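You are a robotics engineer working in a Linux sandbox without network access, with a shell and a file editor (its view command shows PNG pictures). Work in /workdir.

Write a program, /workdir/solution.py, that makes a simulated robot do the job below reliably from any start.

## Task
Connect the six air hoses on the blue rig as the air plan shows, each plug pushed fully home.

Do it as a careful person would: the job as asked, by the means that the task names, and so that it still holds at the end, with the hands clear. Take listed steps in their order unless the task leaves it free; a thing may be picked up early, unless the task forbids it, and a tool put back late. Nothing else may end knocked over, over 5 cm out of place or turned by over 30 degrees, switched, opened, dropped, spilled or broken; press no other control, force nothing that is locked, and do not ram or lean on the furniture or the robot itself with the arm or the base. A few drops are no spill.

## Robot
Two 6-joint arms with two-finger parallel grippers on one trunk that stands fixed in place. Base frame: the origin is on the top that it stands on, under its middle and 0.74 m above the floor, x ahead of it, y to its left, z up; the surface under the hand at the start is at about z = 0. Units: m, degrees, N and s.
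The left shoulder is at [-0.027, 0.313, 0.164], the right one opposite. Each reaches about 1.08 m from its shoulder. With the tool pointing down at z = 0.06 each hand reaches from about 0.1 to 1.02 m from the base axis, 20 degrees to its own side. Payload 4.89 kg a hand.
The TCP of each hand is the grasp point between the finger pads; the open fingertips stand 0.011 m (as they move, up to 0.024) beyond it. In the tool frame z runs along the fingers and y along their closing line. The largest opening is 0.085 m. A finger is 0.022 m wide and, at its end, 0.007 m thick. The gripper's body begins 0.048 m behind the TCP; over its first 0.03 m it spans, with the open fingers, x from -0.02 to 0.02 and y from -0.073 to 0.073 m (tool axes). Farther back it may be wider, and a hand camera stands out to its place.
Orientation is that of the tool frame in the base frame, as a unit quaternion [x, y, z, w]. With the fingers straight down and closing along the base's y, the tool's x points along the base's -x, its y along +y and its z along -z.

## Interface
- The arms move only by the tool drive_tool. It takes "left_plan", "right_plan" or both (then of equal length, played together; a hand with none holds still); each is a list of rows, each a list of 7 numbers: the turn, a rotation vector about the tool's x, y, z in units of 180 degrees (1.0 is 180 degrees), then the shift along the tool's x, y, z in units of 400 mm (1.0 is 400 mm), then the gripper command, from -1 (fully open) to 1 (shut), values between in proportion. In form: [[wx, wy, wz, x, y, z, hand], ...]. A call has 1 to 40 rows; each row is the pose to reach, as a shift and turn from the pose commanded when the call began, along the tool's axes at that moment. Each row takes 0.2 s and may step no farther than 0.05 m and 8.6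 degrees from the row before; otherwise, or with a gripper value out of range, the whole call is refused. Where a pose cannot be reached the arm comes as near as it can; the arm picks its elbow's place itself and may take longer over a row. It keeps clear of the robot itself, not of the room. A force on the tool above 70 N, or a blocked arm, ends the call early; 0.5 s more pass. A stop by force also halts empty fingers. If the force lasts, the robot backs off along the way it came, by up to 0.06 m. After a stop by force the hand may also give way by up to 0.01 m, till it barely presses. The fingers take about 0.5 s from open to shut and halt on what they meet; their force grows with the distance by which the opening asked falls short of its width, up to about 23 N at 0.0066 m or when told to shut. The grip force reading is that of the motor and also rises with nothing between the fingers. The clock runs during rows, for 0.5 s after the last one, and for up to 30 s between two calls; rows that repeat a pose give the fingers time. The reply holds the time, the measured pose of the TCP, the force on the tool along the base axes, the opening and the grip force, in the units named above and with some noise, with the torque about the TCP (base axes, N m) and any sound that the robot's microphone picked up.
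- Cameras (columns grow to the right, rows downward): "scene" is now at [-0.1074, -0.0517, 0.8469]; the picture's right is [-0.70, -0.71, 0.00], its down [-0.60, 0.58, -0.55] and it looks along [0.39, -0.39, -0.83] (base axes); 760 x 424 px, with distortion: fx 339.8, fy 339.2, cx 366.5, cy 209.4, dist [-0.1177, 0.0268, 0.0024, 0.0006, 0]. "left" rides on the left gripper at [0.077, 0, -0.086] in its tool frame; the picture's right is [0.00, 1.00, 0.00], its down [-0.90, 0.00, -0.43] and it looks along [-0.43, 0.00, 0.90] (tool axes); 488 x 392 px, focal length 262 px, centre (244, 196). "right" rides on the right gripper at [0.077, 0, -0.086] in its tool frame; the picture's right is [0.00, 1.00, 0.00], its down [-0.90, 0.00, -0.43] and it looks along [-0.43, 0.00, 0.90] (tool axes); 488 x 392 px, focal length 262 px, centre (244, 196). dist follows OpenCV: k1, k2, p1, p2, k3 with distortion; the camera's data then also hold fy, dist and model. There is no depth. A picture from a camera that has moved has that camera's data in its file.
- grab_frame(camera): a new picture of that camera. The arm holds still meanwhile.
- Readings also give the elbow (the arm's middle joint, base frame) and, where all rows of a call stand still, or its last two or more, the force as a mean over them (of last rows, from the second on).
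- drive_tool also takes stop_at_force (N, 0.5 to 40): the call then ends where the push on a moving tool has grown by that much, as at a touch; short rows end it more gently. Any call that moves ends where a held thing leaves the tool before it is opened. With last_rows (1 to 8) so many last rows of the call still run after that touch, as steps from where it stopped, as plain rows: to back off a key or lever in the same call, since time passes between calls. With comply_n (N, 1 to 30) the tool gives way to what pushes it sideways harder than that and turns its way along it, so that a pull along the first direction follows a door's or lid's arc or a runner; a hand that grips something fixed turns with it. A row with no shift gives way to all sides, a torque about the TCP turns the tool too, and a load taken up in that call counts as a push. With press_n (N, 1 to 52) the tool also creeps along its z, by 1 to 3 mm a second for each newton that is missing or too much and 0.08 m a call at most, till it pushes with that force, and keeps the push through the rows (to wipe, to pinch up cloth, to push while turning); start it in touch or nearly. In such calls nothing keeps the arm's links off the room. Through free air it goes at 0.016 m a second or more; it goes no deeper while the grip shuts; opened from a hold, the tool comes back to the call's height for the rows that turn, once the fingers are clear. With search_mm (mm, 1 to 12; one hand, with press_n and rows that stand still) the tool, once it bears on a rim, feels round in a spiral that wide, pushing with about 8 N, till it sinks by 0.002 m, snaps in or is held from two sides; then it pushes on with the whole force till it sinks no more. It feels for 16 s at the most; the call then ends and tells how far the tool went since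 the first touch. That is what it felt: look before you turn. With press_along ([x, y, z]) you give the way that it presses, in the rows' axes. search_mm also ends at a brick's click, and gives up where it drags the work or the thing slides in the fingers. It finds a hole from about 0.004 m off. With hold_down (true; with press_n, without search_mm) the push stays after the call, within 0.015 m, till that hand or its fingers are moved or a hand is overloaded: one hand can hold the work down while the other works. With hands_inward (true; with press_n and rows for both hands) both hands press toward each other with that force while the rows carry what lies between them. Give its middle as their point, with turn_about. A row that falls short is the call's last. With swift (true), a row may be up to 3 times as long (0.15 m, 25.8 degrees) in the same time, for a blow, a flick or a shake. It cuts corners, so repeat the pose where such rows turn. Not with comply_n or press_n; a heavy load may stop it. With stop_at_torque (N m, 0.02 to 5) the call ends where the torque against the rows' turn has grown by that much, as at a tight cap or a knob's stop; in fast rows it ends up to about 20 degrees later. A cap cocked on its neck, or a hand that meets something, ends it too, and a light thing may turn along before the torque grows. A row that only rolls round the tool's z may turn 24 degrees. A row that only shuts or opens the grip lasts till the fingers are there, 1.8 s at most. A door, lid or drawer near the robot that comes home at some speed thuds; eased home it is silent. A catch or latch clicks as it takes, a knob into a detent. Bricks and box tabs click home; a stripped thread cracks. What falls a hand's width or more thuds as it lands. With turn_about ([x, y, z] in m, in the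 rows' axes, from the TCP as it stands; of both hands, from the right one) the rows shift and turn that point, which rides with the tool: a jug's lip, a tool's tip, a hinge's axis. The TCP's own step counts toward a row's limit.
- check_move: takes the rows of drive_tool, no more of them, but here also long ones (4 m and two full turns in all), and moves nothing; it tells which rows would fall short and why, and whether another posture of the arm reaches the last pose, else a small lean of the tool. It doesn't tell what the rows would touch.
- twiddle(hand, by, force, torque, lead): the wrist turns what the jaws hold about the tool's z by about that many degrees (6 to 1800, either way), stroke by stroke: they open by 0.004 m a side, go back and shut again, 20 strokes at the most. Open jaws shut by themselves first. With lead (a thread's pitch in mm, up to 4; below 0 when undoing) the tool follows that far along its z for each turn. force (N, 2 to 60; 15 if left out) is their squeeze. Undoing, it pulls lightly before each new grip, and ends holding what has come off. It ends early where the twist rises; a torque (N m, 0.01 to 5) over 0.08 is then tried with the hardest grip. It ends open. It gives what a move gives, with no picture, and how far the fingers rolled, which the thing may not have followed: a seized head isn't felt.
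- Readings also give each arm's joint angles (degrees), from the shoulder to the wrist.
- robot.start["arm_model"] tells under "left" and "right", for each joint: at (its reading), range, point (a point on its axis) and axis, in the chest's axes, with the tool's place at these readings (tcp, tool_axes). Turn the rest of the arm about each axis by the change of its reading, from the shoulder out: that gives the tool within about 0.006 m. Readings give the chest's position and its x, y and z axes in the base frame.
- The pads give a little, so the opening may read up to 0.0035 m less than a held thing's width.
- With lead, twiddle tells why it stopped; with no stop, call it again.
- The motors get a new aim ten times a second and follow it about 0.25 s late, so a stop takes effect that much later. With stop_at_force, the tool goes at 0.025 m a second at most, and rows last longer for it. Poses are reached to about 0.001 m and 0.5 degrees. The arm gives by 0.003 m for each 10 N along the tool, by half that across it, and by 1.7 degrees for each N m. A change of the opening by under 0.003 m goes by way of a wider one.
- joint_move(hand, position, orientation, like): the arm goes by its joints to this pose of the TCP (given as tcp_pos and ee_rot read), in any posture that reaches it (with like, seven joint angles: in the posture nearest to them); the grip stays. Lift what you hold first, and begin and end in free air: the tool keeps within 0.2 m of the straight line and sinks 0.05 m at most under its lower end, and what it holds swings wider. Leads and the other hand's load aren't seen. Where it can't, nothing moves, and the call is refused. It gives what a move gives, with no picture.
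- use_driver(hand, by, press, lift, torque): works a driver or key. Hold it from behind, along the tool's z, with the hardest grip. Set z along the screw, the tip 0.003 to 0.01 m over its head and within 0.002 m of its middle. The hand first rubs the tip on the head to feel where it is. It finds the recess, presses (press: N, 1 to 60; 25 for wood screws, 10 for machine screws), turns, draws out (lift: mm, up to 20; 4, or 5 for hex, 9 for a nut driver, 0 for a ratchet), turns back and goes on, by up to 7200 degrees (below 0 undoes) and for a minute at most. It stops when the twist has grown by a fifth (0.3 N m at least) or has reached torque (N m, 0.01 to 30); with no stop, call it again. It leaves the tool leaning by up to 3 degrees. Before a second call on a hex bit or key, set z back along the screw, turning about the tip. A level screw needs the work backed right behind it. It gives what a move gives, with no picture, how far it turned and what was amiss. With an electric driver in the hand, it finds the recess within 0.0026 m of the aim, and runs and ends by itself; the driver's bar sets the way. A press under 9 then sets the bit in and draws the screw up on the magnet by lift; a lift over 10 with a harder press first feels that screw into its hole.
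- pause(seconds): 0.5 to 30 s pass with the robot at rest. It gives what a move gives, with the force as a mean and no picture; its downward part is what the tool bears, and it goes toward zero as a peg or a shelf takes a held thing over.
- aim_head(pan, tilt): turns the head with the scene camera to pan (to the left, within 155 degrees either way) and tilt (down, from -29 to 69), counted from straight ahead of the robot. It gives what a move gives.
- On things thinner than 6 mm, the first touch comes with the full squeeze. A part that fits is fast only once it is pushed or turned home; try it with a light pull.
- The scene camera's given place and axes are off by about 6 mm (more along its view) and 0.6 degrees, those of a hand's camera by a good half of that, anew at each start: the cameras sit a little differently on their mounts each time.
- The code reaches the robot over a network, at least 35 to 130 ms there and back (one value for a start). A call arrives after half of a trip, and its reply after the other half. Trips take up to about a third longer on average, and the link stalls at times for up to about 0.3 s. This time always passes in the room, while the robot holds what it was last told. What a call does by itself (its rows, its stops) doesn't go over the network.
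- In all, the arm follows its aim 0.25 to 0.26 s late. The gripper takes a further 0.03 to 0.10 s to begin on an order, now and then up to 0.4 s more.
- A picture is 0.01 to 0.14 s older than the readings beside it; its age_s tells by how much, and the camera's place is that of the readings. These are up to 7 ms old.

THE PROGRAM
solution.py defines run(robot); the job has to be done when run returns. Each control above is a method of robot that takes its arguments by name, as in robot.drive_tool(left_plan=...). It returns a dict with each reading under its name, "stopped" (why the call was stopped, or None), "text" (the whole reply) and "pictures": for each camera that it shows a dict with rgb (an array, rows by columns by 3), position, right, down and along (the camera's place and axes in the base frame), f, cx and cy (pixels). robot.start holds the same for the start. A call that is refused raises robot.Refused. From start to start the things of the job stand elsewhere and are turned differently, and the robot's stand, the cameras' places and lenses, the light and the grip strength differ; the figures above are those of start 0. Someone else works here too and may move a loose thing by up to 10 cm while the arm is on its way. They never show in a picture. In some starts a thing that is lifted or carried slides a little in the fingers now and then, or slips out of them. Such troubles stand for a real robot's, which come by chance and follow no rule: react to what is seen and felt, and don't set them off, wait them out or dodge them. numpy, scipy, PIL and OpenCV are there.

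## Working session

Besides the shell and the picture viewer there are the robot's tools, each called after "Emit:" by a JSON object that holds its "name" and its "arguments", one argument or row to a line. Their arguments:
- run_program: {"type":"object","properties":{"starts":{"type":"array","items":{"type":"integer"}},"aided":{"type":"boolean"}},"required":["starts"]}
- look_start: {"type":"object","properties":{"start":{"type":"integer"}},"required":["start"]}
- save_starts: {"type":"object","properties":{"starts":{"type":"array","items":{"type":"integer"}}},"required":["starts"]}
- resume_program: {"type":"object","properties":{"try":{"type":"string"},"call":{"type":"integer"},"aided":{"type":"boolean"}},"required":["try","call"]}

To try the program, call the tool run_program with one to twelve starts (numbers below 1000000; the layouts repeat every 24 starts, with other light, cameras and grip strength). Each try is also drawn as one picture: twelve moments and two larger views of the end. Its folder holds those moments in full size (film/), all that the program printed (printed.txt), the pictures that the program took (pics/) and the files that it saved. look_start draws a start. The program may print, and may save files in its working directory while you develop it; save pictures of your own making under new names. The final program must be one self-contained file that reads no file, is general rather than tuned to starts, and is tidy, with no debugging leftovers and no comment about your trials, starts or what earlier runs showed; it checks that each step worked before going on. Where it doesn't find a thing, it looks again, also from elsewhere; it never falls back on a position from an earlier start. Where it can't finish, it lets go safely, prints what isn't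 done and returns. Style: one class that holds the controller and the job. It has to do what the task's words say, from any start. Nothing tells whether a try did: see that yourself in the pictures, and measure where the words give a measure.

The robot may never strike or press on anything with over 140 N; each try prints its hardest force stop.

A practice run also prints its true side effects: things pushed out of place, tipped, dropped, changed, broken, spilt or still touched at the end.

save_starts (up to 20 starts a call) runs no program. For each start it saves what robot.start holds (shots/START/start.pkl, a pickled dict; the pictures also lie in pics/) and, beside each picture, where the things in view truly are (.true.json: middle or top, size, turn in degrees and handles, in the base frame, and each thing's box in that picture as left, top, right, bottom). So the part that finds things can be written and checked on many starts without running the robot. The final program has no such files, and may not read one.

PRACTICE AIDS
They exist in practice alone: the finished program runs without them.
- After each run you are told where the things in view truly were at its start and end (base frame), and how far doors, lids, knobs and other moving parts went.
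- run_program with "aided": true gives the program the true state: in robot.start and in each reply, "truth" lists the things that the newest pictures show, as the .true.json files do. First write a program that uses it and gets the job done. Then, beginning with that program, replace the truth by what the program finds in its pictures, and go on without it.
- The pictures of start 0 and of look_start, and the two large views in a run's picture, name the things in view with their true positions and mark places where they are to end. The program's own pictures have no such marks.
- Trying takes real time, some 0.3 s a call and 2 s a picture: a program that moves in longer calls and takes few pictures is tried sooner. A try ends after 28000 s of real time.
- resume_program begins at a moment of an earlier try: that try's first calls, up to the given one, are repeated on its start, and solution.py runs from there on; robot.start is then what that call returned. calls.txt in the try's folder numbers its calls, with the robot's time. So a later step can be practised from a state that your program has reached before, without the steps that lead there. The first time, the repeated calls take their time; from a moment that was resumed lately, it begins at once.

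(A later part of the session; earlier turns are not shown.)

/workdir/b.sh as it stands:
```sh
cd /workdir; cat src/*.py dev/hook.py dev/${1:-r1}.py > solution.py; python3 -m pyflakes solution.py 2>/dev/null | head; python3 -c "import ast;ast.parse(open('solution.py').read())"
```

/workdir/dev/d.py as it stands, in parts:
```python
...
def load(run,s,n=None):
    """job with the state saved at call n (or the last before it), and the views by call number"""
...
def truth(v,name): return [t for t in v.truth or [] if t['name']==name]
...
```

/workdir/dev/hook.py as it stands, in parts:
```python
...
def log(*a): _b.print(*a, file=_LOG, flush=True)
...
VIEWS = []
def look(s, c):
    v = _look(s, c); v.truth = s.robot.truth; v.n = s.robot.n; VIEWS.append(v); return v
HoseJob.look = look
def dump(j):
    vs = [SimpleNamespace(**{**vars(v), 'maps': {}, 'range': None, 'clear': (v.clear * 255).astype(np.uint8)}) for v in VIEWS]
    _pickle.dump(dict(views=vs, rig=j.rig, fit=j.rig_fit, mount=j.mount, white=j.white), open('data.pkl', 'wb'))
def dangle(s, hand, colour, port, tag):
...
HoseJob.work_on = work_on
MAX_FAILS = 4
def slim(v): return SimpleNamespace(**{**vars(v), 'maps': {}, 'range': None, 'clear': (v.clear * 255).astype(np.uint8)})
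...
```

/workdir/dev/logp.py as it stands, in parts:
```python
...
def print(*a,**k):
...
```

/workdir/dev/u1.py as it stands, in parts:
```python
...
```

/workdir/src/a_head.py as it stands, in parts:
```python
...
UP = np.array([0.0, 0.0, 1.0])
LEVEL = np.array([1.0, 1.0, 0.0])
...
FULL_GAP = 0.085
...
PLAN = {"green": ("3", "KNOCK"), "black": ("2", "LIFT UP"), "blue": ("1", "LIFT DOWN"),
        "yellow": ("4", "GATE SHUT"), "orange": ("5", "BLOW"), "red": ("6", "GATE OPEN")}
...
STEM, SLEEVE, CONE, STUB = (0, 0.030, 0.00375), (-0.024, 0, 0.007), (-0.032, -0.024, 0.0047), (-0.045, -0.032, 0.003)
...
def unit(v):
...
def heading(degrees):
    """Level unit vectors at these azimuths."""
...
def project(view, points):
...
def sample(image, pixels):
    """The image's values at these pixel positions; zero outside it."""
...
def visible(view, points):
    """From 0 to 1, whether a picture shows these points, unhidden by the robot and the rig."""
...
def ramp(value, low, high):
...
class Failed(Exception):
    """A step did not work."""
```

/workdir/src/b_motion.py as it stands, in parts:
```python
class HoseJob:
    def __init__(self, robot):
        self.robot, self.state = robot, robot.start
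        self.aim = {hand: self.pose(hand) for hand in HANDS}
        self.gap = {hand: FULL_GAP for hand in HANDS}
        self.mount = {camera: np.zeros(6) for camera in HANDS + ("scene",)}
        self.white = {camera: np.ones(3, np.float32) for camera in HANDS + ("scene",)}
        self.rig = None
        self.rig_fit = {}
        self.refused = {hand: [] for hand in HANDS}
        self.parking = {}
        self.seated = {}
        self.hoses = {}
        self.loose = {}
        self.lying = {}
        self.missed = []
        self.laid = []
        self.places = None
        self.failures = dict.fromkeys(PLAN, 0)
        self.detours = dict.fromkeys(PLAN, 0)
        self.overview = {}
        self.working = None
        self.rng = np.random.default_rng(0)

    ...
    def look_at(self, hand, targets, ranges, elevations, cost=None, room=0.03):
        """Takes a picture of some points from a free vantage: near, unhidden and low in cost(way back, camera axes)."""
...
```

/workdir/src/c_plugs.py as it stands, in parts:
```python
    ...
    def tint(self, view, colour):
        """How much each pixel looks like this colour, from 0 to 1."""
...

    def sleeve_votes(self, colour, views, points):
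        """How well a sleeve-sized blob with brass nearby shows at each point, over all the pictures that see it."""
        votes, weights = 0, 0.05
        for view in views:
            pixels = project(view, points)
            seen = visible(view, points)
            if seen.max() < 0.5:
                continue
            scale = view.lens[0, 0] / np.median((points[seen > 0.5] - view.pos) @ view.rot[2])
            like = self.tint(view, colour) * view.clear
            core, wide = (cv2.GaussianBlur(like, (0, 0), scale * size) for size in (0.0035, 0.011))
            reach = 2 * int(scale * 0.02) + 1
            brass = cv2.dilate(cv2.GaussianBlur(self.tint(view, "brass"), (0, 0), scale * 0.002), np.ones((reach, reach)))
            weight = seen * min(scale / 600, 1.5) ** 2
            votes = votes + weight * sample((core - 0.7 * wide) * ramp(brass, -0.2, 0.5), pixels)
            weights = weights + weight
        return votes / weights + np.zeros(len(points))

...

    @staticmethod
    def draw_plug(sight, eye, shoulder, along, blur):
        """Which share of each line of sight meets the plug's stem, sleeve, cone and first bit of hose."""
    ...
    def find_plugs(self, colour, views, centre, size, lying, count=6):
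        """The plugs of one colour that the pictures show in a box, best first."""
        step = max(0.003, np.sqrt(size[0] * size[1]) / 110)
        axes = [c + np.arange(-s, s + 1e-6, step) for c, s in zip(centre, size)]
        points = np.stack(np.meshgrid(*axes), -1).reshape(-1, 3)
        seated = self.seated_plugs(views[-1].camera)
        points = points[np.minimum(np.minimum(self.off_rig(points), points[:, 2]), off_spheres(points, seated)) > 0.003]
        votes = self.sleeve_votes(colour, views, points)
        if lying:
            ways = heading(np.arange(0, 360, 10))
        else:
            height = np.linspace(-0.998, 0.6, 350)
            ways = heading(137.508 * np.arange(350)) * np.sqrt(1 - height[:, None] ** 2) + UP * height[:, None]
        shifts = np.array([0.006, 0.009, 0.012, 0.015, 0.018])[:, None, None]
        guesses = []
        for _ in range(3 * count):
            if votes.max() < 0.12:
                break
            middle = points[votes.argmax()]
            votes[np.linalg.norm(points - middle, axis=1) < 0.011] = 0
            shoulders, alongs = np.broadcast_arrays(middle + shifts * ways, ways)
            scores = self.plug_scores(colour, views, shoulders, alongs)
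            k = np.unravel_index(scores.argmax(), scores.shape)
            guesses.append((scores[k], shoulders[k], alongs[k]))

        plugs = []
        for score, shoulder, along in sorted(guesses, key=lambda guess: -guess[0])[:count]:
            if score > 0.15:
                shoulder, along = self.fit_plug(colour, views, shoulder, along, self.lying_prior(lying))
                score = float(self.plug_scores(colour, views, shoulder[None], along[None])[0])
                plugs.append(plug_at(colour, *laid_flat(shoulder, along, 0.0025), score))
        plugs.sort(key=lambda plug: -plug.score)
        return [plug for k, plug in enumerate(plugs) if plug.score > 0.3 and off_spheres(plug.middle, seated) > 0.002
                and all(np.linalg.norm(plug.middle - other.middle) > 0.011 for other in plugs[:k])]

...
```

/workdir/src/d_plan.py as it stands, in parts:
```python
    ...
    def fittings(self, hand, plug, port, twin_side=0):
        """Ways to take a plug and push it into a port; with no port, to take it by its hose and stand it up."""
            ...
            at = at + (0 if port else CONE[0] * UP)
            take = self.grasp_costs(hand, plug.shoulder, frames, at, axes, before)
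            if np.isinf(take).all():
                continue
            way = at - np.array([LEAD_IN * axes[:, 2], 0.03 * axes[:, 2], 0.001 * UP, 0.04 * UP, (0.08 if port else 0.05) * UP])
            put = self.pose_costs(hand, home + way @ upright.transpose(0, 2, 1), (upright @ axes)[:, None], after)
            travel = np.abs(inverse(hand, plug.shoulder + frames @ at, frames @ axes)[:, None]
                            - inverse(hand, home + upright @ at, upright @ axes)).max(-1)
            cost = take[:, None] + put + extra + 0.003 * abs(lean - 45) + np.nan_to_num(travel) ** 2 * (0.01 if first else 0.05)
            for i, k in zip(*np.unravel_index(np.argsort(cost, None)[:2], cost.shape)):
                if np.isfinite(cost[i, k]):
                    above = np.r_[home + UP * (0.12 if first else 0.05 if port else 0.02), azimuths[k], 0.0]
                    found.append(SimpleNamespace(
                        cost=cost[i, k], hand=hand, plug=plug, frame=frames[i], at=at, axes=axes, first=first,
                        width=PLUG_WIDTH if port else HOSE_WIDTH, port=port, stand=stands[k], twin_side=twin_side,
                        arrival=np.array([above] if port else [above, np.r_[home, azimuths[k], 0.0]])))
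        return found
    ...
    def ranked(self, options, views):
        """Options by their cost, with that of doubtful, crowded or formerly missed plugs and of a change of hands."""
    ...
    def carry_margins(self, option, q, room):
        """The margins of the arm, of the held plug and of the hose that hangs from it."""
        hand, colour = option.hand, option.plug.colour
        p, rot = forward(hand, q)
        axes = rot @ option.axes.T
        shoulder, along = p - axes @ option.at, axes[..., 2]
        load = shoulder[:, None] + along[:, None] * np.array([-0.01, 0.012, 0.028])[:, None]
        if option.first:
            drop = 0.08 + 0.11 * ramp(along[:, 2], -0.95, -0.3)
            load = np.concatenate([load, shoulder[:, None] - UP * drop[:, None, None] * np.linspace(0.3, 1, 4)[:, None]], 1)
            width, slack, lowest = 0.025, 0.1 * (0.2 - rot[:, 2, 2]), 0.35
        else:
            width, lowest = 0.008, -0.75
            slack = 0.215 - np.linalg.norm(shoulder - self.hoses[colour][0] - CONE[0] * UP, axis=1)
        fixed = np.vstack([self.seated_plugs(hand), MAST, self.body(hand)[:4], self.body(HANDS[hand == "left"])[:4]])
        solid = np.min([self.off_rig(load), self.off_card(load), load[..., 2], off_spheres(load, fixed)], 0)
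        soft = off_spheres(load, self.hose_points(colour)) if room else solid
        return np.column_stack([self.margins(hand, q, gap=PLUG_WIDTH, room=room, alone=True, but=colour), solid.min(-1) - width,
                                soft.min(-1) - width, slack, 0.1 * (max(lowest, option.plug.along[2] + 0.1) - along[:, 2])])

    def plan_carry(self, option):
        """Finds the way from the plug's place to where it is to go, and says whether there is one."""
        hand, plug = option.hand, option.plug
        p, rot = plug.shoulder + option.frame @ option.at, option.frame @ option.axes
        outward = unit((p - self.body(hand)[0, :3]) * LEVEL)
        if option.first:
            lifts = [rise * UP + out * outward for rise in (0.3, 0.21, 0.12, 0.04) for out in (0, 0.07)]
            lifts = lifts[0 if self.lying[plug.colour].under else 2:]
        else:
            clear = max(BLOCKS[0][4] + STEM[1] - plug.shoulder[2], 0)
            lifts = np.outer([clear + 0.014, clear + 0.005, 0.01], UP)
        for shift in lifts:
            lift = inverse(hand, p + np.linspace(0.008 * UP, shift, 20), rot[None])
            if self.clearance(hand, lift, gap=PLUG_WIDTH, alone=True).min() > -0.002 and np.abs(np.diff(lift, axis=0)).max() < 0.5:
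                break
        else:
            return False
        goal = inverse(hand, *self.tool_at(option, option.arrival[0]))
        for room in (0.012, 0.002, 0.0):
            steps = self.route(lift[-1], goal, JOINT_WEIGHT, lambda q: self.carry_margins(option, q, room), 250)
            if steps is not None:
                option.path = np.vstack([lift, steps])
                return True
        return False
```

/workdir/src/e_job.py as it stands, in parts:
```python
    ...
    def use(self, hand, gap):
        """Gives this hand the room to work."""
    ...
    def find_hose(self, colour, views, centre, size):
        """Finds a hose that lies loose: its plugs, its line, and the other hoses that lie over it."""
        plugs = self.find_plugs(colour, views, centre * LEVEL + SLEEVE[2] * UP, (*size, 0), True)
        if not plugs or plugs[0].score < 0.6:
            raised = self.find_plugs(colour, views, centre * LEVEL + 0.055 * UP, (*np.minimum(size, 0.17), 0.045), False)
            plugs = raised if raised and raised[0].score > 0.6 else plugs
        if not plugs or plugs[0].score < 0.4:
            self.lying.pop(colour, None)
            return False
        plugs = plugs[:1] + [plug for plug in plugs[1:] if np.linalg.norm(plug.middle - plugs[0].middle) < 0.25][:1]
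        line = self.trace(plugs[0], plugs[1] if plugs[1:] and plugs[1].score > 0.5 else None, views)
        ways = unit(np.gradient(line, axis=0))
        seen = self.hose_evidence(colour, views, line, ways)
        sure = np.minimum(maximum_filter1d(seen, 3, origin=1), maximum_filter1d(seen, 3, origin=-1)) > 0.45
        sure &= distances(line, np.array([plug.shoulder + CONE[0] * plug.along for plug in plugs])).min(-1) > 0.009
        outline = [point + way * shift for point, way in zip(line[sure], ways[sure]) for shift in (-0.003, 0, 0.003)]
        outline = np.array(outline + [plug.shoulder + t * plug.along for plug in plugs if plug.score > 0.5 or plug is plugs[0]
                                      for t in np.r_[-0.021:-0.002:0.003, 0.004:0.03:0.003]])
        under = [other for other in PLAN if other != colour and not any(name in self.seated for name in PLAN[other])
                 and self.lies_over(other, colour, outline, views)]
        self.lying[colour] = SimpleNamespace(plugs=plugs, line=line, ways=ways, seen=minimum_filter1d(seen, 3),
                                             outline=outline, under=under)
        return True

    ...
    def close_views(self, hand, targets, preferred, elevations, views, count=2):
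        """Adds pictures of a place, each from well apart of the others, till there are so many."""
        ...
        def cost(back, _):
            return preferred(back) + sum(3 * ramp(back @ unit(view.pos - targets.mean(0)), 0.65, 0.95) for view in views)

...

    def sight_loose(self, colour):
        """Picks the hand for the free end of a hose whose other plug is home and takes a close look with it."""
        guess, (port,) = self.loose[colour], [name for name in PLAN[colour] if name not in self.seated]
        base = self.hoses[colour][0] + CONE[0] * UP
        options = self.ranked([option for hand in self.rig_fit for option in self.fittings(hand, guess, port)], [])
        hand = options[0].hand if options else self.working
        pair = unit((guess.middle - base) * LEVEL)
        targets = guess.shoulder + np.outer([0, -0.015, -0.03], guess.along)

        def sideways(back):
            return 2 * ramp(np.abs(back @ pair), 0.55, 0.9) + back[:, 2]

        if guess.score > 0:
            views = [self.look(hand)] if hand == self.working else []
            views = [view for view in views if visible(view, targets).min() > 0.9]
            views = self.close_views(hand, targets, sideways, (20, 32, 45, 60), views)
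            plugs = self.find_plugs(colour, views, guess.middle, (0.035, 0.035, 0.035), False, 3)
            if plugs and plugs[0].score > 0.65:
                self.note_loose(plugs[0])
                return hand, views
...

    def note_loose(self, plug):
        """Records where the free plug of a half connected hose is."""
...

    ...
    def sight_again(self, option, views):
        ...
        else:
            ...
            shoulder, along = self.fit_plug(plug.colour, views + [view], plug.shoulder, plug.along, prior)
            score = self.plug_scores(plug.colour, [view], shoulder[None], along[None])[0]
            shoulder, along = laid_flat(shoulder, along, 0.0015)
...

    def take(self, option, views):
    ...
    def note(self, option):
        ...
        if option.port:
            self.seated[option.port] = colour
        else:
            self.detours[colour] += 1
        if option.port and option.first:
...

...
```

View /workdir/tmp/m.png

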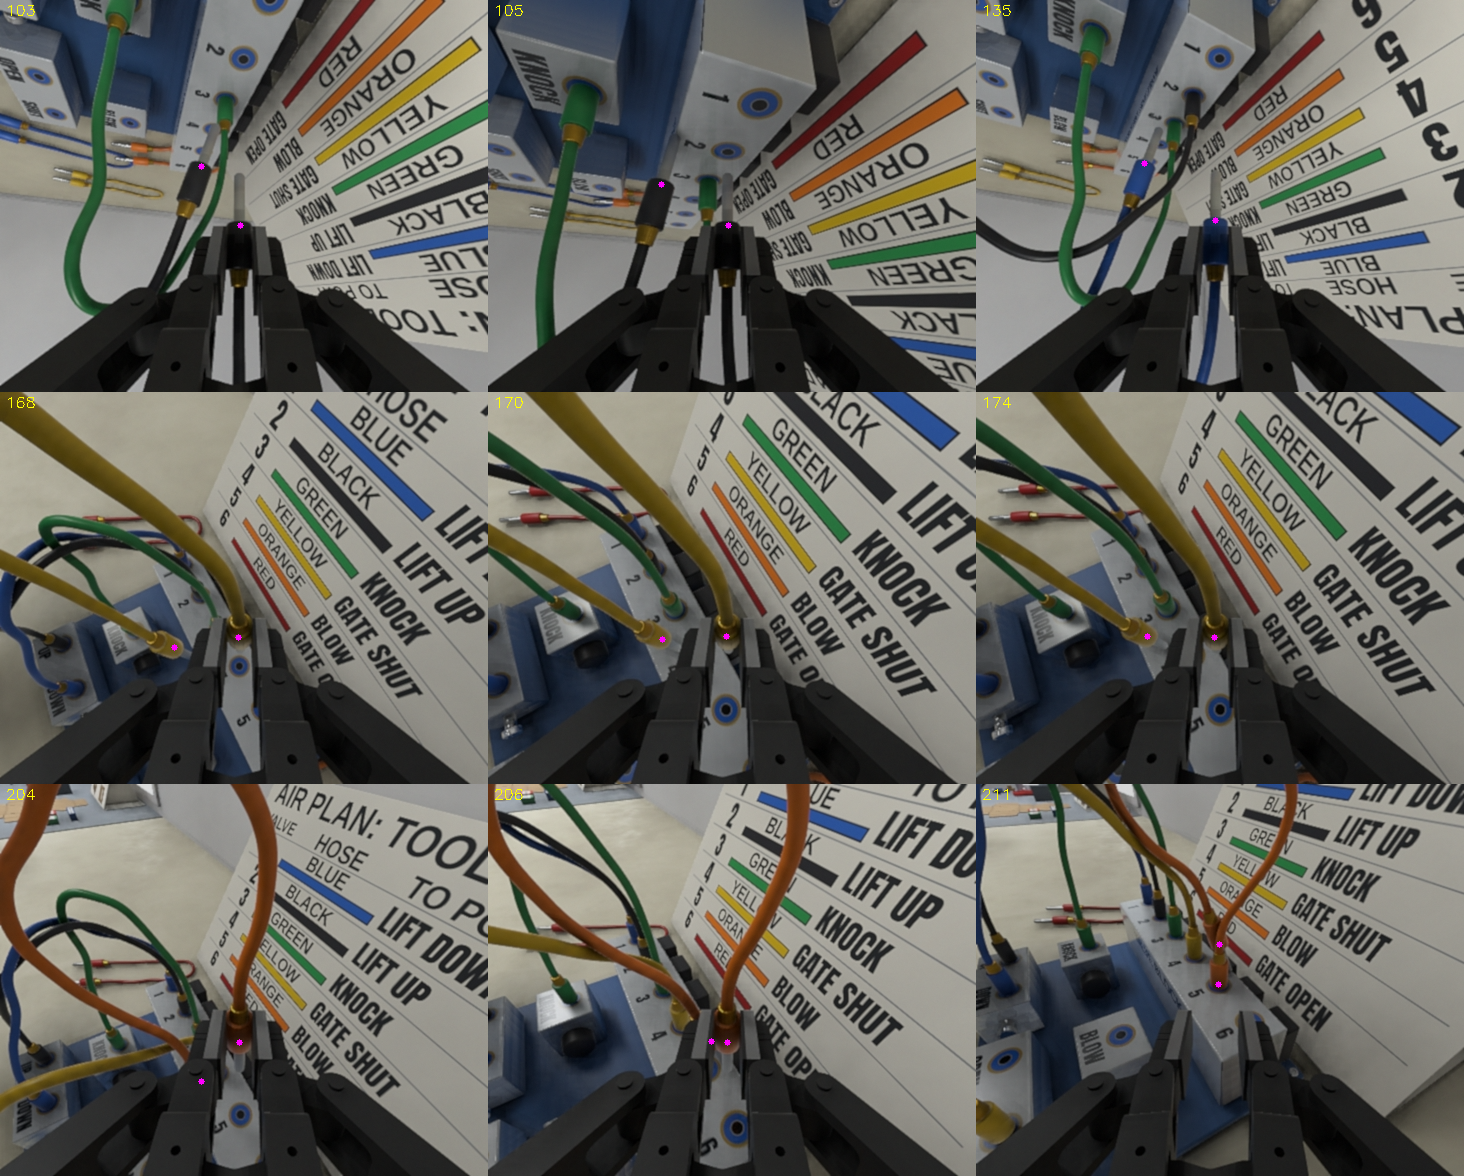

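```bash
cd /workdir; python3 - <<'E'
import re
def sub(f,a,b,n=1):
    s=open(f).read(); assert s.count(a)>=1,(f,a); open(f,'w').write(s.replace(a,b) if n==0 else s.replace(a,b,n))
f='src/c_plugs.py'
s=open(f).read()
a=s.index('    def sleeve_votes'); b=s.index('    @staticmethod\n    def draw_plug')
s=s[:a]+'''    def sleeve_votes(self, colour, views, points, blind):
        """How well a sleeve-sized blob with brass nearby shows at each point.

        A picture that doesn't see a point counts against it with the share given as blind.
        """
        votes, weights = 0, 0.05
        for view in views:
            pixels = project(view, points)
            seen = visible(view, points)
            if seen.max() < 0.5:
                continue
            scale = view.lens[0, 0] / np.median((points[seen > 0.5] - view.pos) @ view.rot[2])
            like = self.tint(view, colour) * view.clear
            core, wide = (cv2.GaussianBlur(like, (0, 0), scale * size) for size in (0.0035, 0.011))
            reach = 2 * int(scale * 0.02) + 1
            brass = cv2.dilate(cv2.GaussianBlur(self.tint(view, "brass"), (0, 0), scale * 0.002), np.ones((reach, reach)))
            weight = min(scale / 600, 1.5) ** 2
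            votes = votes + weight * seen * sample((core - 0.7 * wide) * ramp(brass, -0.2, 0.5), pixels)
            weights = weights + weight * np.maximum(seen, blind)
        return votes / weights + np.zeros(len(points))

    def plug_scores(self, colour, views, shoulder, along, blind=0.0):
        """How well plugs at these poses fit the pictures, from 0 to 1."""
        sleeve = ((-0.0045, 0.0054), (0, 0.007), (0.0045, 0.0054), (-0.0105, 0), (0.0105, 0))
        spots = np.array([(t, *side) for side in sleeve for t in (-0.020, -0.012, -0.004)]
                         + [(t, 0, 0.0037) for t in (0.011, 0.018, 0.025)]
                         + [(-0.0285, -0.0015, 0.004), (-0.0285, 0.0015, 0.004), (-0.039, 0, 0.003)])
        total, weights = 0, 0.05
        for view in views:
            across = np.cross(along, unit(shoulder - view.pos))
            axes = np.stack([along, unit(across), np.cross(along, unit(across))], -2)
            points = shoulder[..., None, :] + spots @ axes
            pixels = project(view, points)
            like = sample(self.tint(view, colour), pixels)
            rows = like[..., :15].reshape(like.shape[:-1] + (5, 3)).mean(-1)
            fill = 0.5 * rows[..., :3].mean(-1) + 0.5 * np.minimum(rows[..., 0], rows[..., 2])
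            brass = sample(self.tint(view, "brass"), pixels[..., 18:20, :]).mean(-1)
            clear = visible(view, points[..., [0, 1, 18, 15, 16, 17], :])
            steel = sample(self.tint(view, "steel"), pixels[..., 15:18, :]) * (1 - 0.7 * like[..., 15:18])
            steel = (0.5 + (steel - 0.5) * clear[..., 3:]).mean(-1)
            score = (fill * (1 - 0.6 * rows[..., 3:].mean(-1)) * ramp(brass, -0.25, 0.7) * ramp(steel, -0.7, 0.6)
                     * ramp(like[..., 20], -2, 0.5))
            seen = clear[..., :3].min(-1) * ramp(np.linalg.norm(across, axis=-1), 0, 0.7)
            weight = np.minimum(0.45 / np.linalg.norm(shoulder - view.pos, axis=-1), 1.5) ** 2
            total, weights = total + weight * seen * score, weights + weight * np.maximum(seen, blind)
        return total / weights

'''+s[b:]
s=s.replace("votes = self.sleeve_votes(colour, views, points)","blind = 0.0 if lying else 0.5\n        votes = self.sleeve_votes(colour, views, points, blind)")
s=s.replace("scores = self.plug_scores(colour, views, shoulders, alongs)","scores = self.plug_scores(colour, views, shoulders, alongs, blind)")
s=s.replace("score = float(self.plug_scores(colour, views, shoulder[None], along[None])[0])","score = float(self.plug_scores(colour, views, shoulder, along, blind))")
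s=s.replace("step = max(0.003, np.sqrt(size[0] * size[1]) / 110)","step = max(0.003, np.sqrt(size[0] * size[1]) / (110 if lying else 55))")
open(f,'w').write(s)

f='src/e_job.py'
s=open(f).read()
a=s.index('    def sight_loose'); b=s.index('    def note_loose')
s=s[:a]+'''    def pinned(self, plug, views):
        """Whether two pictures from well apart both show the plug."""
        backs = np.reshape([unit(view.pos - plug.middle) for view in views
                            if self.plug_scores(plug.colour, [view], plug.shoulder, plug.along) > 0.55], (-1, 3))
        return np.abs(backs @ backs.T).min(initial=1) < 0.9

    def sight_loose(self, colour):
        """Picks the hand for the free end of a hose whose other plug is home and takes a close look with it."""
        guess, (port,) = self.loose[colour], [name for name in PLAN[colour] if name not in self.seated]
        base = self.hoses[colour][0] + CONE[0] * UP
        options = self.ranked([option for hand in self.rig_fit for option in self.fittings(hand, guess, port)], [])
        hand = options[0].hand if options else self.working
        views = [self.look(hand)] if hand == self.working else []

        def sideways(back):
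            beside = ramp(np.abs(back @ unit((guess.middle - base) * LEVEL)), 0.55, 0.9)
            return 2 * beside + 1.5 * np.abs(back @ guess.along) ** 2

        for count in (2, 3, 4):
            targets = guess.shoulder + np.outer([0, -0.015, -0.03], guess.along)
            views = self.close_views(hand, targets, sideways, (20, 32, 45, 60, 80), views, count)
            plugs = self.find_plugs(colour, views, guess.middle, (0.04, 0.04, 0.04), False, 4)
            for plug in plugs:
                if self.pinned(plug, views):
                    self.note_loose(plug)
                    return hand, views
            if plugs and plugs[0].score > 0.45:
                guess = plugs[0]
            elif count > 2:
                break
        self.mistaken.append(guess.middle)
        self.search_loose(colour, hand, base, views)
        raise Failed("the free %s plug was not where it was expected" % colour)

    def search_loose(self, colour, hand, base, close):
        """Looks for the free plug of a half connected hose everywhere within the hose's reach."""
        self.use(hand, FULL_GAP)
        ring, views = base * LEVEL + 0.14 * heading(np.arange(0, 360, 30)), []
        for _ in range(3):
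            def cost(back, _):
                return sum(2 * ramp(back @ unit(view.pos - base), 0.7, 1) for view in views) - back[:, 2]

            view = self.look_at(hand, ring + 0.02 * UP, (0.4, 0.46), (50, 65, 85), cost, 0.04)
            views += [view] * (view is not None)
        centre = base * LEVEL + 0.07 * UP
        plugs = self.find_plugs(colour, close + views, centre, (0.1, 0.1, 0.063), False, 5)
        plugs += self.find_plugs(colour, views, centre, (0.31, 0.31, 0.063), False, 6) if views else []
        plugs += self.find_plugs(colour, views, centre - 0.063 * UP, (0.31, 0.31, 0), True, 4) if views else []
        if plugs:
            self.note_loose(max(plugs, key=lambda plug: plug.score - 0.25 * sum(
                np.linalg.norm(plug.middle - place) < 0.02 for place in self.mistaken)))

'''+s[b:]
s=s.replace("sum(3 * ramp(back @ unit(view.pos - targets.mean(0)), 0.65, 0.95) for view in views)","sum(3 * ramp(np.abs(back @ unit(view.pos - targets.mean(0))), 0.65, 0.95)\n                                         for view in views)")
s=s.replace("score = self.plug_scores(plug.colour, [view], shoulder[None], along[None])[0]","score = self.plug_scores(plug.colour, [view], shoulder, along)")
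s=s.replace("        self.lying.pop(colour, None)\n        try:\n","        try:\n")
s=s.replace("            self.seated[option.port] = colour\n","            self.seated[option.port] = colour\n            self.lying.pop(colour, None)\n")
open(f,'w').write(s)
sub('src/b_motion.py',"        self.missed = []\n","        self.missed = []\n        self.mistaken = []\n")
f='src/d_plan.py'
sub(f,"drop = 0.08 + 0.11 * ramp(along[:, 2], -0.95, -0.3)","drop = 0.08 + 0.18 * ramp(along[:, 2], -0.97, -0.5)")
sub(f,'''(0.3, 0.21, 0.12, 0.04) for out in (0, 0.07)]
            lifts = lifts[0 if self.lying[plug.colour].under else 2:]
''','''(0.3, 0.21, 0.12, 0.04) for out in (0, 0.07)]
''')
sub(f,"cost = take[:, None] + put + extra + 0.003 * abs(lean - 45) + np.nan_to_num(travel) ** 2 * (0.01 if first else 0.05)",
 "cost = take[:, None] + put + extra + np.nan_to_num(travel) ** 2 * (0.01 if first else 0.05)\n            cost += 0.003 * abs(lean - 45) + (0.35 + 0.01 * (40 - lean)) * (first and face < 0)")
sub('dev/hook.py',"v.n = s.robot.n; VIEWS.append(v); return v","v.n = s.robot.n; VIEWS.append(slim(v)); return v")
sub('dev/hook.py',"    vs = [SimpleNamespace(**{**vars(v), 'maps': {}, 'range': None, 'clear': (v.clear * 255).astype(np.uint8)}) for v in VIEWS]\n","    vs = VIEWS\n")
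E
cat > dev/u3.py <<'E'
exec(open('dev/d.py').read())
for c,ns,g in (('green',(58,60),(0.398,-0.517,0.111)),('green',(65,67),(0.398,-0.517,0.111)),('green',(72,75),(0.398,-0.517,0.111)),('green',(80,82),(0.398,-0.517,0.111)),('orange',(211,213),(0.398,-0.606,0.111)),('orange',(211,213,217),(0.41,-0.606,0.111)),('black',(110,112),(0.398,-0.506,0.111)),('blue',(142,144),(0.398,-0.466,0.111))):
    j,V=load(22,2,ns[0]); vs=[V[n] for n in ns]
    ps=j.find_plugs(c,vs,np.array(g),(0.04,)*3,False,4)
    print(c,ns,[(p.shoulder,round(p.score,2),bool(j.pinned(p,vs))) for p in ps],[t['centre'] for t in truth(vs[0],c+' hose plug')])
E
python3 dev/u3.py; python3 dev/u1.py | cut -c1-16 | tr '\n' ';'
```

```text
green (58, 60) [(array([ 0.398 , -0.5174,  0.0996]), 0.98, True)] [[0.399, -0.515, 0.1], [0.423, -0.538, 0.071]]
green (65, 67) [(array([ 0.3983, -0.5175,  0.1001]), 0.91, True), (array([ 0.4136, -0.4918,  0.0878]), 0.66, False)] [[0.399, -0.515, 0.1], [0.423, -0.538, 0.071]]
green (72, 75) [(array([ 0.4007, -0.5137,  0.099 ]), 0.83, True), (array([ 0.434 , -0.4932,  0.0672]), 0.51, False)] [[0.399, -0.515, 0.1], [0.423, -0.538, 0.071]]
green (80, 82) [(array([ 0.4   , -0.5134,  0.0991]), 0.88, True), (array([ 0.4061, -0.4761,  0.0912]), 0.53, False)] [[0.399, -0.515, 0.1], [0.423, -0.538, 0.071]]
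orange (211, 213) [(array([ 0.4297, -0.6118,  0.121 ]), 0.53, False)] [[0.43, -0.615, 0.1], [0.423, -0.626, 0.071]]
orange (211, 213, 217) [(array([ 0.4302, -0.6157,  0.0996]), 0.59, False)] [[0.43, -0.615, 0.1], [0.423, -0.626, 0.071]]
black (110, 112) [(array([ 0.3874, -0.4985,  0.0984]), 0.63, False)] [[0.423, -0.494, 0.071], [0.387, -0.496, 0.1]]
blue (142, 144) [(array([ 0.3869, -0.4816,  0.0968]), 0.96, False)] [[0.423, -0.45, 0.071], [0.387, -0.479, 0.098]]
[ 0.3989 -0.5159;58 score 0.95 vi;60 score 0.98 vi;62 score 0.79 vi;65 score 0.67 vi;67 score 0.93 vi;69 score 0.97 vi;72 score 0.76 vi;75 score 0.97 vi;77 score 0.55 vi;80 score 0.72 vi;82 score 0.96 vi;84 score 0.98 vi;[ 0.431  -0.6155;211 score 0.49 v;213 score 0.37 v;215 score 0.38 v;217 score 0.74 v;219 score 0.74 v;221 score 0.40 v;
```

```bash
cd /workdir; sed -i 's/MAX_FAILS = 4/MAX_FAILS = 5/' dev/hook.py; sh b.sh
cat > lg.sh <<'E'
# usage: lg.sh RUN START [from-pattern]
grep -v "press_n\|stop_at_force': 8} $\|^  File\|^    [a-z~^]\|^Traceback\|^During\|^$\|^     " /workdir/runs/$(printf %03d $1)_start$2/log.txt | cut -c1-${W:-210}
E
cat > sm.sh <<'E'
for d in /workdir/runs/$(printf %03d $1)_start*; do echo "-- $(basename $d)"; grep "^ !!\|^done\|Error\|SHORT\|MOVE\|force'\] *$\|^CHECK" $d/log.txt | cut -c1-200; done
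E
```

```text
(no output)
```

Emit:
{"name": "run_program", "arguments": {
  "starts": [2,21,8,13],
  "aided": true
}}

```text
start 2: the program ran to its end; ended at 508 s after 148 calls; force stops 0; side effects: none; picture: runs/023_start2/film.png
truly, at the start (base frame, m): blue air hose middle [0.263, -0.802, 0.004]; blue hose plug middle [0.171, -0.744, 0.007], turned -110.0 degrees; blue hose plug middle [0.155, -0.787, 0.007], turned -110.0 degrees; black air hose middle [0.293, -0.334, 0.009]; black hose plug middle [0.184, -0.338, 0.007], turned -76.0 degrees; black hose plug middle [0.195, -0.382, 0.007], turned -76.0 degrees; green air hose middle [0.364, -0.155, 0.004]; green hose plug middle [0.255, -0.14, 0.007], turned -86.0 degrees; green hose plug middle [0.259, -0.186, 0.007], turned -86.0 degrees; yellow air hose middle [0.325, -0.943, 0.004]; yellow hose plug middle [0.228, -0.893, 0.007], turned -105.0 degrees; yellow hose plug middle [0.216, -0.937, 0.007], turned -105.0 degrees; orange air hose middle [0.433, -0.761, 0.004]; orange hose plug middle [0.334, -0.753, 0.007], turned -84.0 degrees; orange hose plug middle [0.337, -0.796, 0.008], turned -85.0 degrees; red air hose middle [0.412, -0.328, 0.004]
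truly, at the end (base frame, m): blue air hose middle [0.263, -0.802, 0.004]; blue hose plug middle [0.171, -0.744, 0.007], turned -110.0 degrees; blue hose plug middle [0.155, -0.787, 0.007], turned -110.0 degrees; black air hose middle [0.384, -0.483, 0.158]; black hose plug middle [0.423, -0.494, 0.071], turned -155.0 degrees; black hose plug middle [0.383, -0.485, 0.039], turned -175.0 degrees; green air hose middle [0.378, -0.511, 0.169]; green hose plug middle [0.342, -0.49, 0.055], turned -42.0 degrees; green hose plug middle [0.423, -0.538, 0.071], turned -53.0 degrees; yellow air hose middle [0.325, -0.943, 0.004]; yellow hose plug middle [0.228, -0.893, 0.007], turned -105.0 degrees; yellow hose plug middle [0.216, -0.937, 0.007], turned -105.0 degrees; orange air hose middle [0.433, -0.761, 0.004]; orange hose plug middle [0.334, -0.753, 0.007], turned -84.0 degrees; red air hose middle [0.412, -0.328, 0.004]; red hose plug middle [0.324, -0.262, 0.007], turned -115.0 degrees
the free black plug was not where it was expected; trying again
the free black plug was not where it was expected; trying again
the free black plug was not where it was expected; trying again
the free black plug was not where it was expected; trying again

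start 21: the program ran to its end; ended at 439 s after 138 calls; force stops 0; side effects: none; picture: runs/023_start21/film.png
truly, at the start (base frame, m): blue air hose middle [0.235, -0.605, 0.005]; blue hose plug middle [0.128, -0.57, 0.007], turned -82.0 degrees; blue hose plug middle [0.135, -0.616, 0.007], turned -82.0 degrees; black air hose middle [0.444, -0.159, 0.006]; black hose plug middle [0.356, -0.131, 0.007], turned -112.0 degrees; black hose plug middle [0.339, -0.173, 0.007], turned -112.0 degrees; green air hose middle [0.453, 0.127, 0.004]; green hose plug middle [0.354, 0.08, 0.007], turned -53.0 degrees; green hose plug middle [0.382, 0.043, 0.007], turned -53.0 degrees; yellow air hose middle [0.281, -0.67, 0.004]; yellow hose plug middle [0.173, -0.686, 0.007], turned -69.0 degrees; yellow hose plug middle [0.189, -0.729, 0.007], turned -69.0 degrees; orange air hose middle [0.384, -0.537, 0.004]; orange hose plug middle [0.274, -0.542, 0.007], turned -73.0 degrees; orange hose plug middle [0.287, -0.584, 0.007], turned -75.0 degrees; red air hose middle [0.25, -0.064, 0.004]
truly, at the end (base frame, m): blue air hose middle [0.235, -0.605, 0.005]; blue hose plug middle [0.128, -0.57, 0.007], turned -82.0 degrees; blue hose plug middle [0.135, -0.616, 0.007], turned -82.0 degrees; black air hose middle [0.436, -0.29, 0.162]; black hose plug middle [0.423, -0.294, 0.071], turned -168.0 degrees; black hose plug middle [0.444, -0.31, 0.075], turned -164.0 degrees; green air hose middle [0.377, -0.315, 0.167]; green hose plug middle [0.423, -0.338, 0.071], turned -131.0 degrees; green hose plug middle [0.342, -0.29, 0.055], turned -129.0 degrees; yellow air hose middle [0.281, -0.67, 0.004]; yellow hose plug middle [0.173, -0.686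, 0.007], turned -69.0 degrees; yellow hose plug middle [0.189, -0.729, 0.007], turned -69.0 degrees; orange air hose middle [0.384, -0.537, 0.004]; orange hose plug middle [0.274, -0.542, 0.007], turned -73.0 degrees; orange hose plug middle [0.287, -0.584, 0.007], turned -75.0 degrees; red air hose middle [0.25, -0.064, 0.004]
the free black plug was not where it was expected; trying again
the free black plug was not where it was expected; trying again
the free black plug was not where it was expected; trying again
the free black plug was not where it was expected; trying again

start 8: the program ran to its end; ended at 489 s after 144 calls; force stops 1, the hardest at 88 N; side effects: none; picture: runs/023_start8/film.png
truly, at the start (base frame, m): blue air hose middle [0.427, -0.286, 0.007]; blue hose plug middle [0.319, -0.276, 0.007], turned -83.0 degrees; blue hose plug middle [0.322, -0.324, 0.007], turned -81.0 degrees; black air hose middle [0.194, 0.086, 0.043]; black hose plug middle [0.11, 0.127, 0.007], turned -104.0 degrees; black hose plug middle [0.099, 0.083, 0.007], turned -105.0 degrees; green air hose middle [0.219, 0.313, 0.004]; yellow air hose middle [0.408, -0.425, 0.004]; yellow hose plug middle [0.303, -0.395, 0.007], turned -94.0 degrees; yellow hose plug middle [0.3, -0.441, 0.007], turned -94.0 degrees; orange air hose middle [0.184, -0.139, 0.007]; orange hose plug middle [0.086, -0.084, 0.007], turned -89.0 degrees; orange hose plug middle [0.087, -0.13, 0.007], turned -89.0 degrees; red air hose middle [0.379, 0.275, 0.004]; red hose plug middle [0.27, 0.29, 0.007], turned -86.0 degrees; red hose plug middle [0.274, 0.244, 0.007], turned -86.0 degrees
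truly, at the end (base frame, m): blue air hose middle [0.406, -0.27, 0.135]; blue hose plug middle [0.372, -0.288, 0.086], turned -23.0 degrees; blue hose plug middle [0.323, -0.285, 0.026], turned -20.0 degrees; black air hose middle [0.155, 0.112, 0.026]; black hose plug middle [0.051, 0.151, 0.025], turned -106.0 degrees; black hose plug middle [0.077, 0.035, 0.01], turned -66.0 degrees; green air hose middle [0.33, 0.047, 0.168]; green hose plug middle [0.292, 0.06, 0.055], turned -49.0 degrees; yellow air hose middle [0.408, -0.425, 0.004]; yellow hose plug middle [0.303, -0.395, 0.007], turned -94.0 degrees; yellow hose plug middle [0.3, -0.441, 0.007], turned -94.0 degrees; orange air hose middle [0.184, -0.139, 0.007]; orange hose plug middle [0.086, -0.084, 0.007], turned -89.0 degrees; orange hose plug middle [0.087, -0.13, 0.007], turned -89.0 degrees; red air hose middle [0.348, 0.358, 0.004]; red hose plug middle [0.255, 0.299, 0.007], turned -43.0 degrees
the black hose was missed; trying again
the black hose was missed; trying again
the black plug did not go in; trying again
the blue hose was held up on the way; trying again

start 13: the program ran to its end; ended at 409 s after 125 calls; force stops 0; side effects: none; picture: runs/023_start13/film.png
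truly, at the start (base frame, m): blue air hose middle [0.34, -0.308, 0.004]; blue hose plug middle [0.237, -0.344, 0.007], turned -59.0 degrees; blue hose plug middle [0.261, -0.384, 0.007], turned -59.0 degrees; black air hose middle [0.191, 0.08, 0.011]; black hose plug middle [0.091, 0.105, 0.007], turned 67.0 degrees; black hose plug middle [0.085, 0.08, 0.009], turned 98.0 degrees; green air hose middle [0.137, 0.258, 0.004]; green hose plug middle [0.03, 0.239, 0.007], turned -93.0 degrees; yellow air hose middle [0.299, -0.456, 0.004]; yellow hose plug middle [0.189, -0.446, 0.007], turned -83.0 degrees; orange air hose middle [0.092, -0.149, 0.02]; orange hose plug middle [0.05, -0.141, 0.007], turned -59.0 degrees; orange hose plug middle [0.073, -0.18, 0.007], turned -59.0 degrees; red air hose middle [0.248, 0.192, 0.006]; red hose plug middle [0.151, 0.235, 0.013], turned 58.0 degrees; red hose plug middle [0.145, 0.212, 0.009], turned 86.0 degrees
truly, at the end (base frame, m): blue air hose middle [0.286, -0.279, 0.006]; blue hose plug middle [0.199, -0.343, 0.009], turned -73.0 degrees; blue hose plug middle [0.266, -0.385, 0.007], turned -23.0 degrees; black air hose middle [0.191, 0.081, 0.011]; black hose plug middle [0.09, 0.105, 0.007], turned 67.0 degrees; black hose plug middle [0.085, 0.08, 0.009], turned 99.0 degrees; green air hose middle [0.139, 0.253, 0.004]; green hose plug middle [0.033, 0.285, 0.007], turned -94.0 degrees; green hose plug middle [0.032, 0.237, 0.007], turned -95.0 degrees; yellow air hose middle [0.299, -0.456, 0.004]; orange air hose middle [0.092, -0.149, 0.02]; orange hose plug middle [0.05, -0.141, 0.007], turned -59.0 degrees; orange hose plug middle [0.073, -0.18, 0.007], turned -59.0 degrees; red air hose middle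 [0.247, 0.181, 0.008]; red hose plug middle [0.142, 0.197, 0.007], turned 73.0 degrees; red hose plug middle [0.143, 0.173, 0.009], turned 102.0 degrees
the black hose was missed; trying again
the black hose was missed; trying again
the black hose was missed; trying again
the black hose was missed; trying again
```

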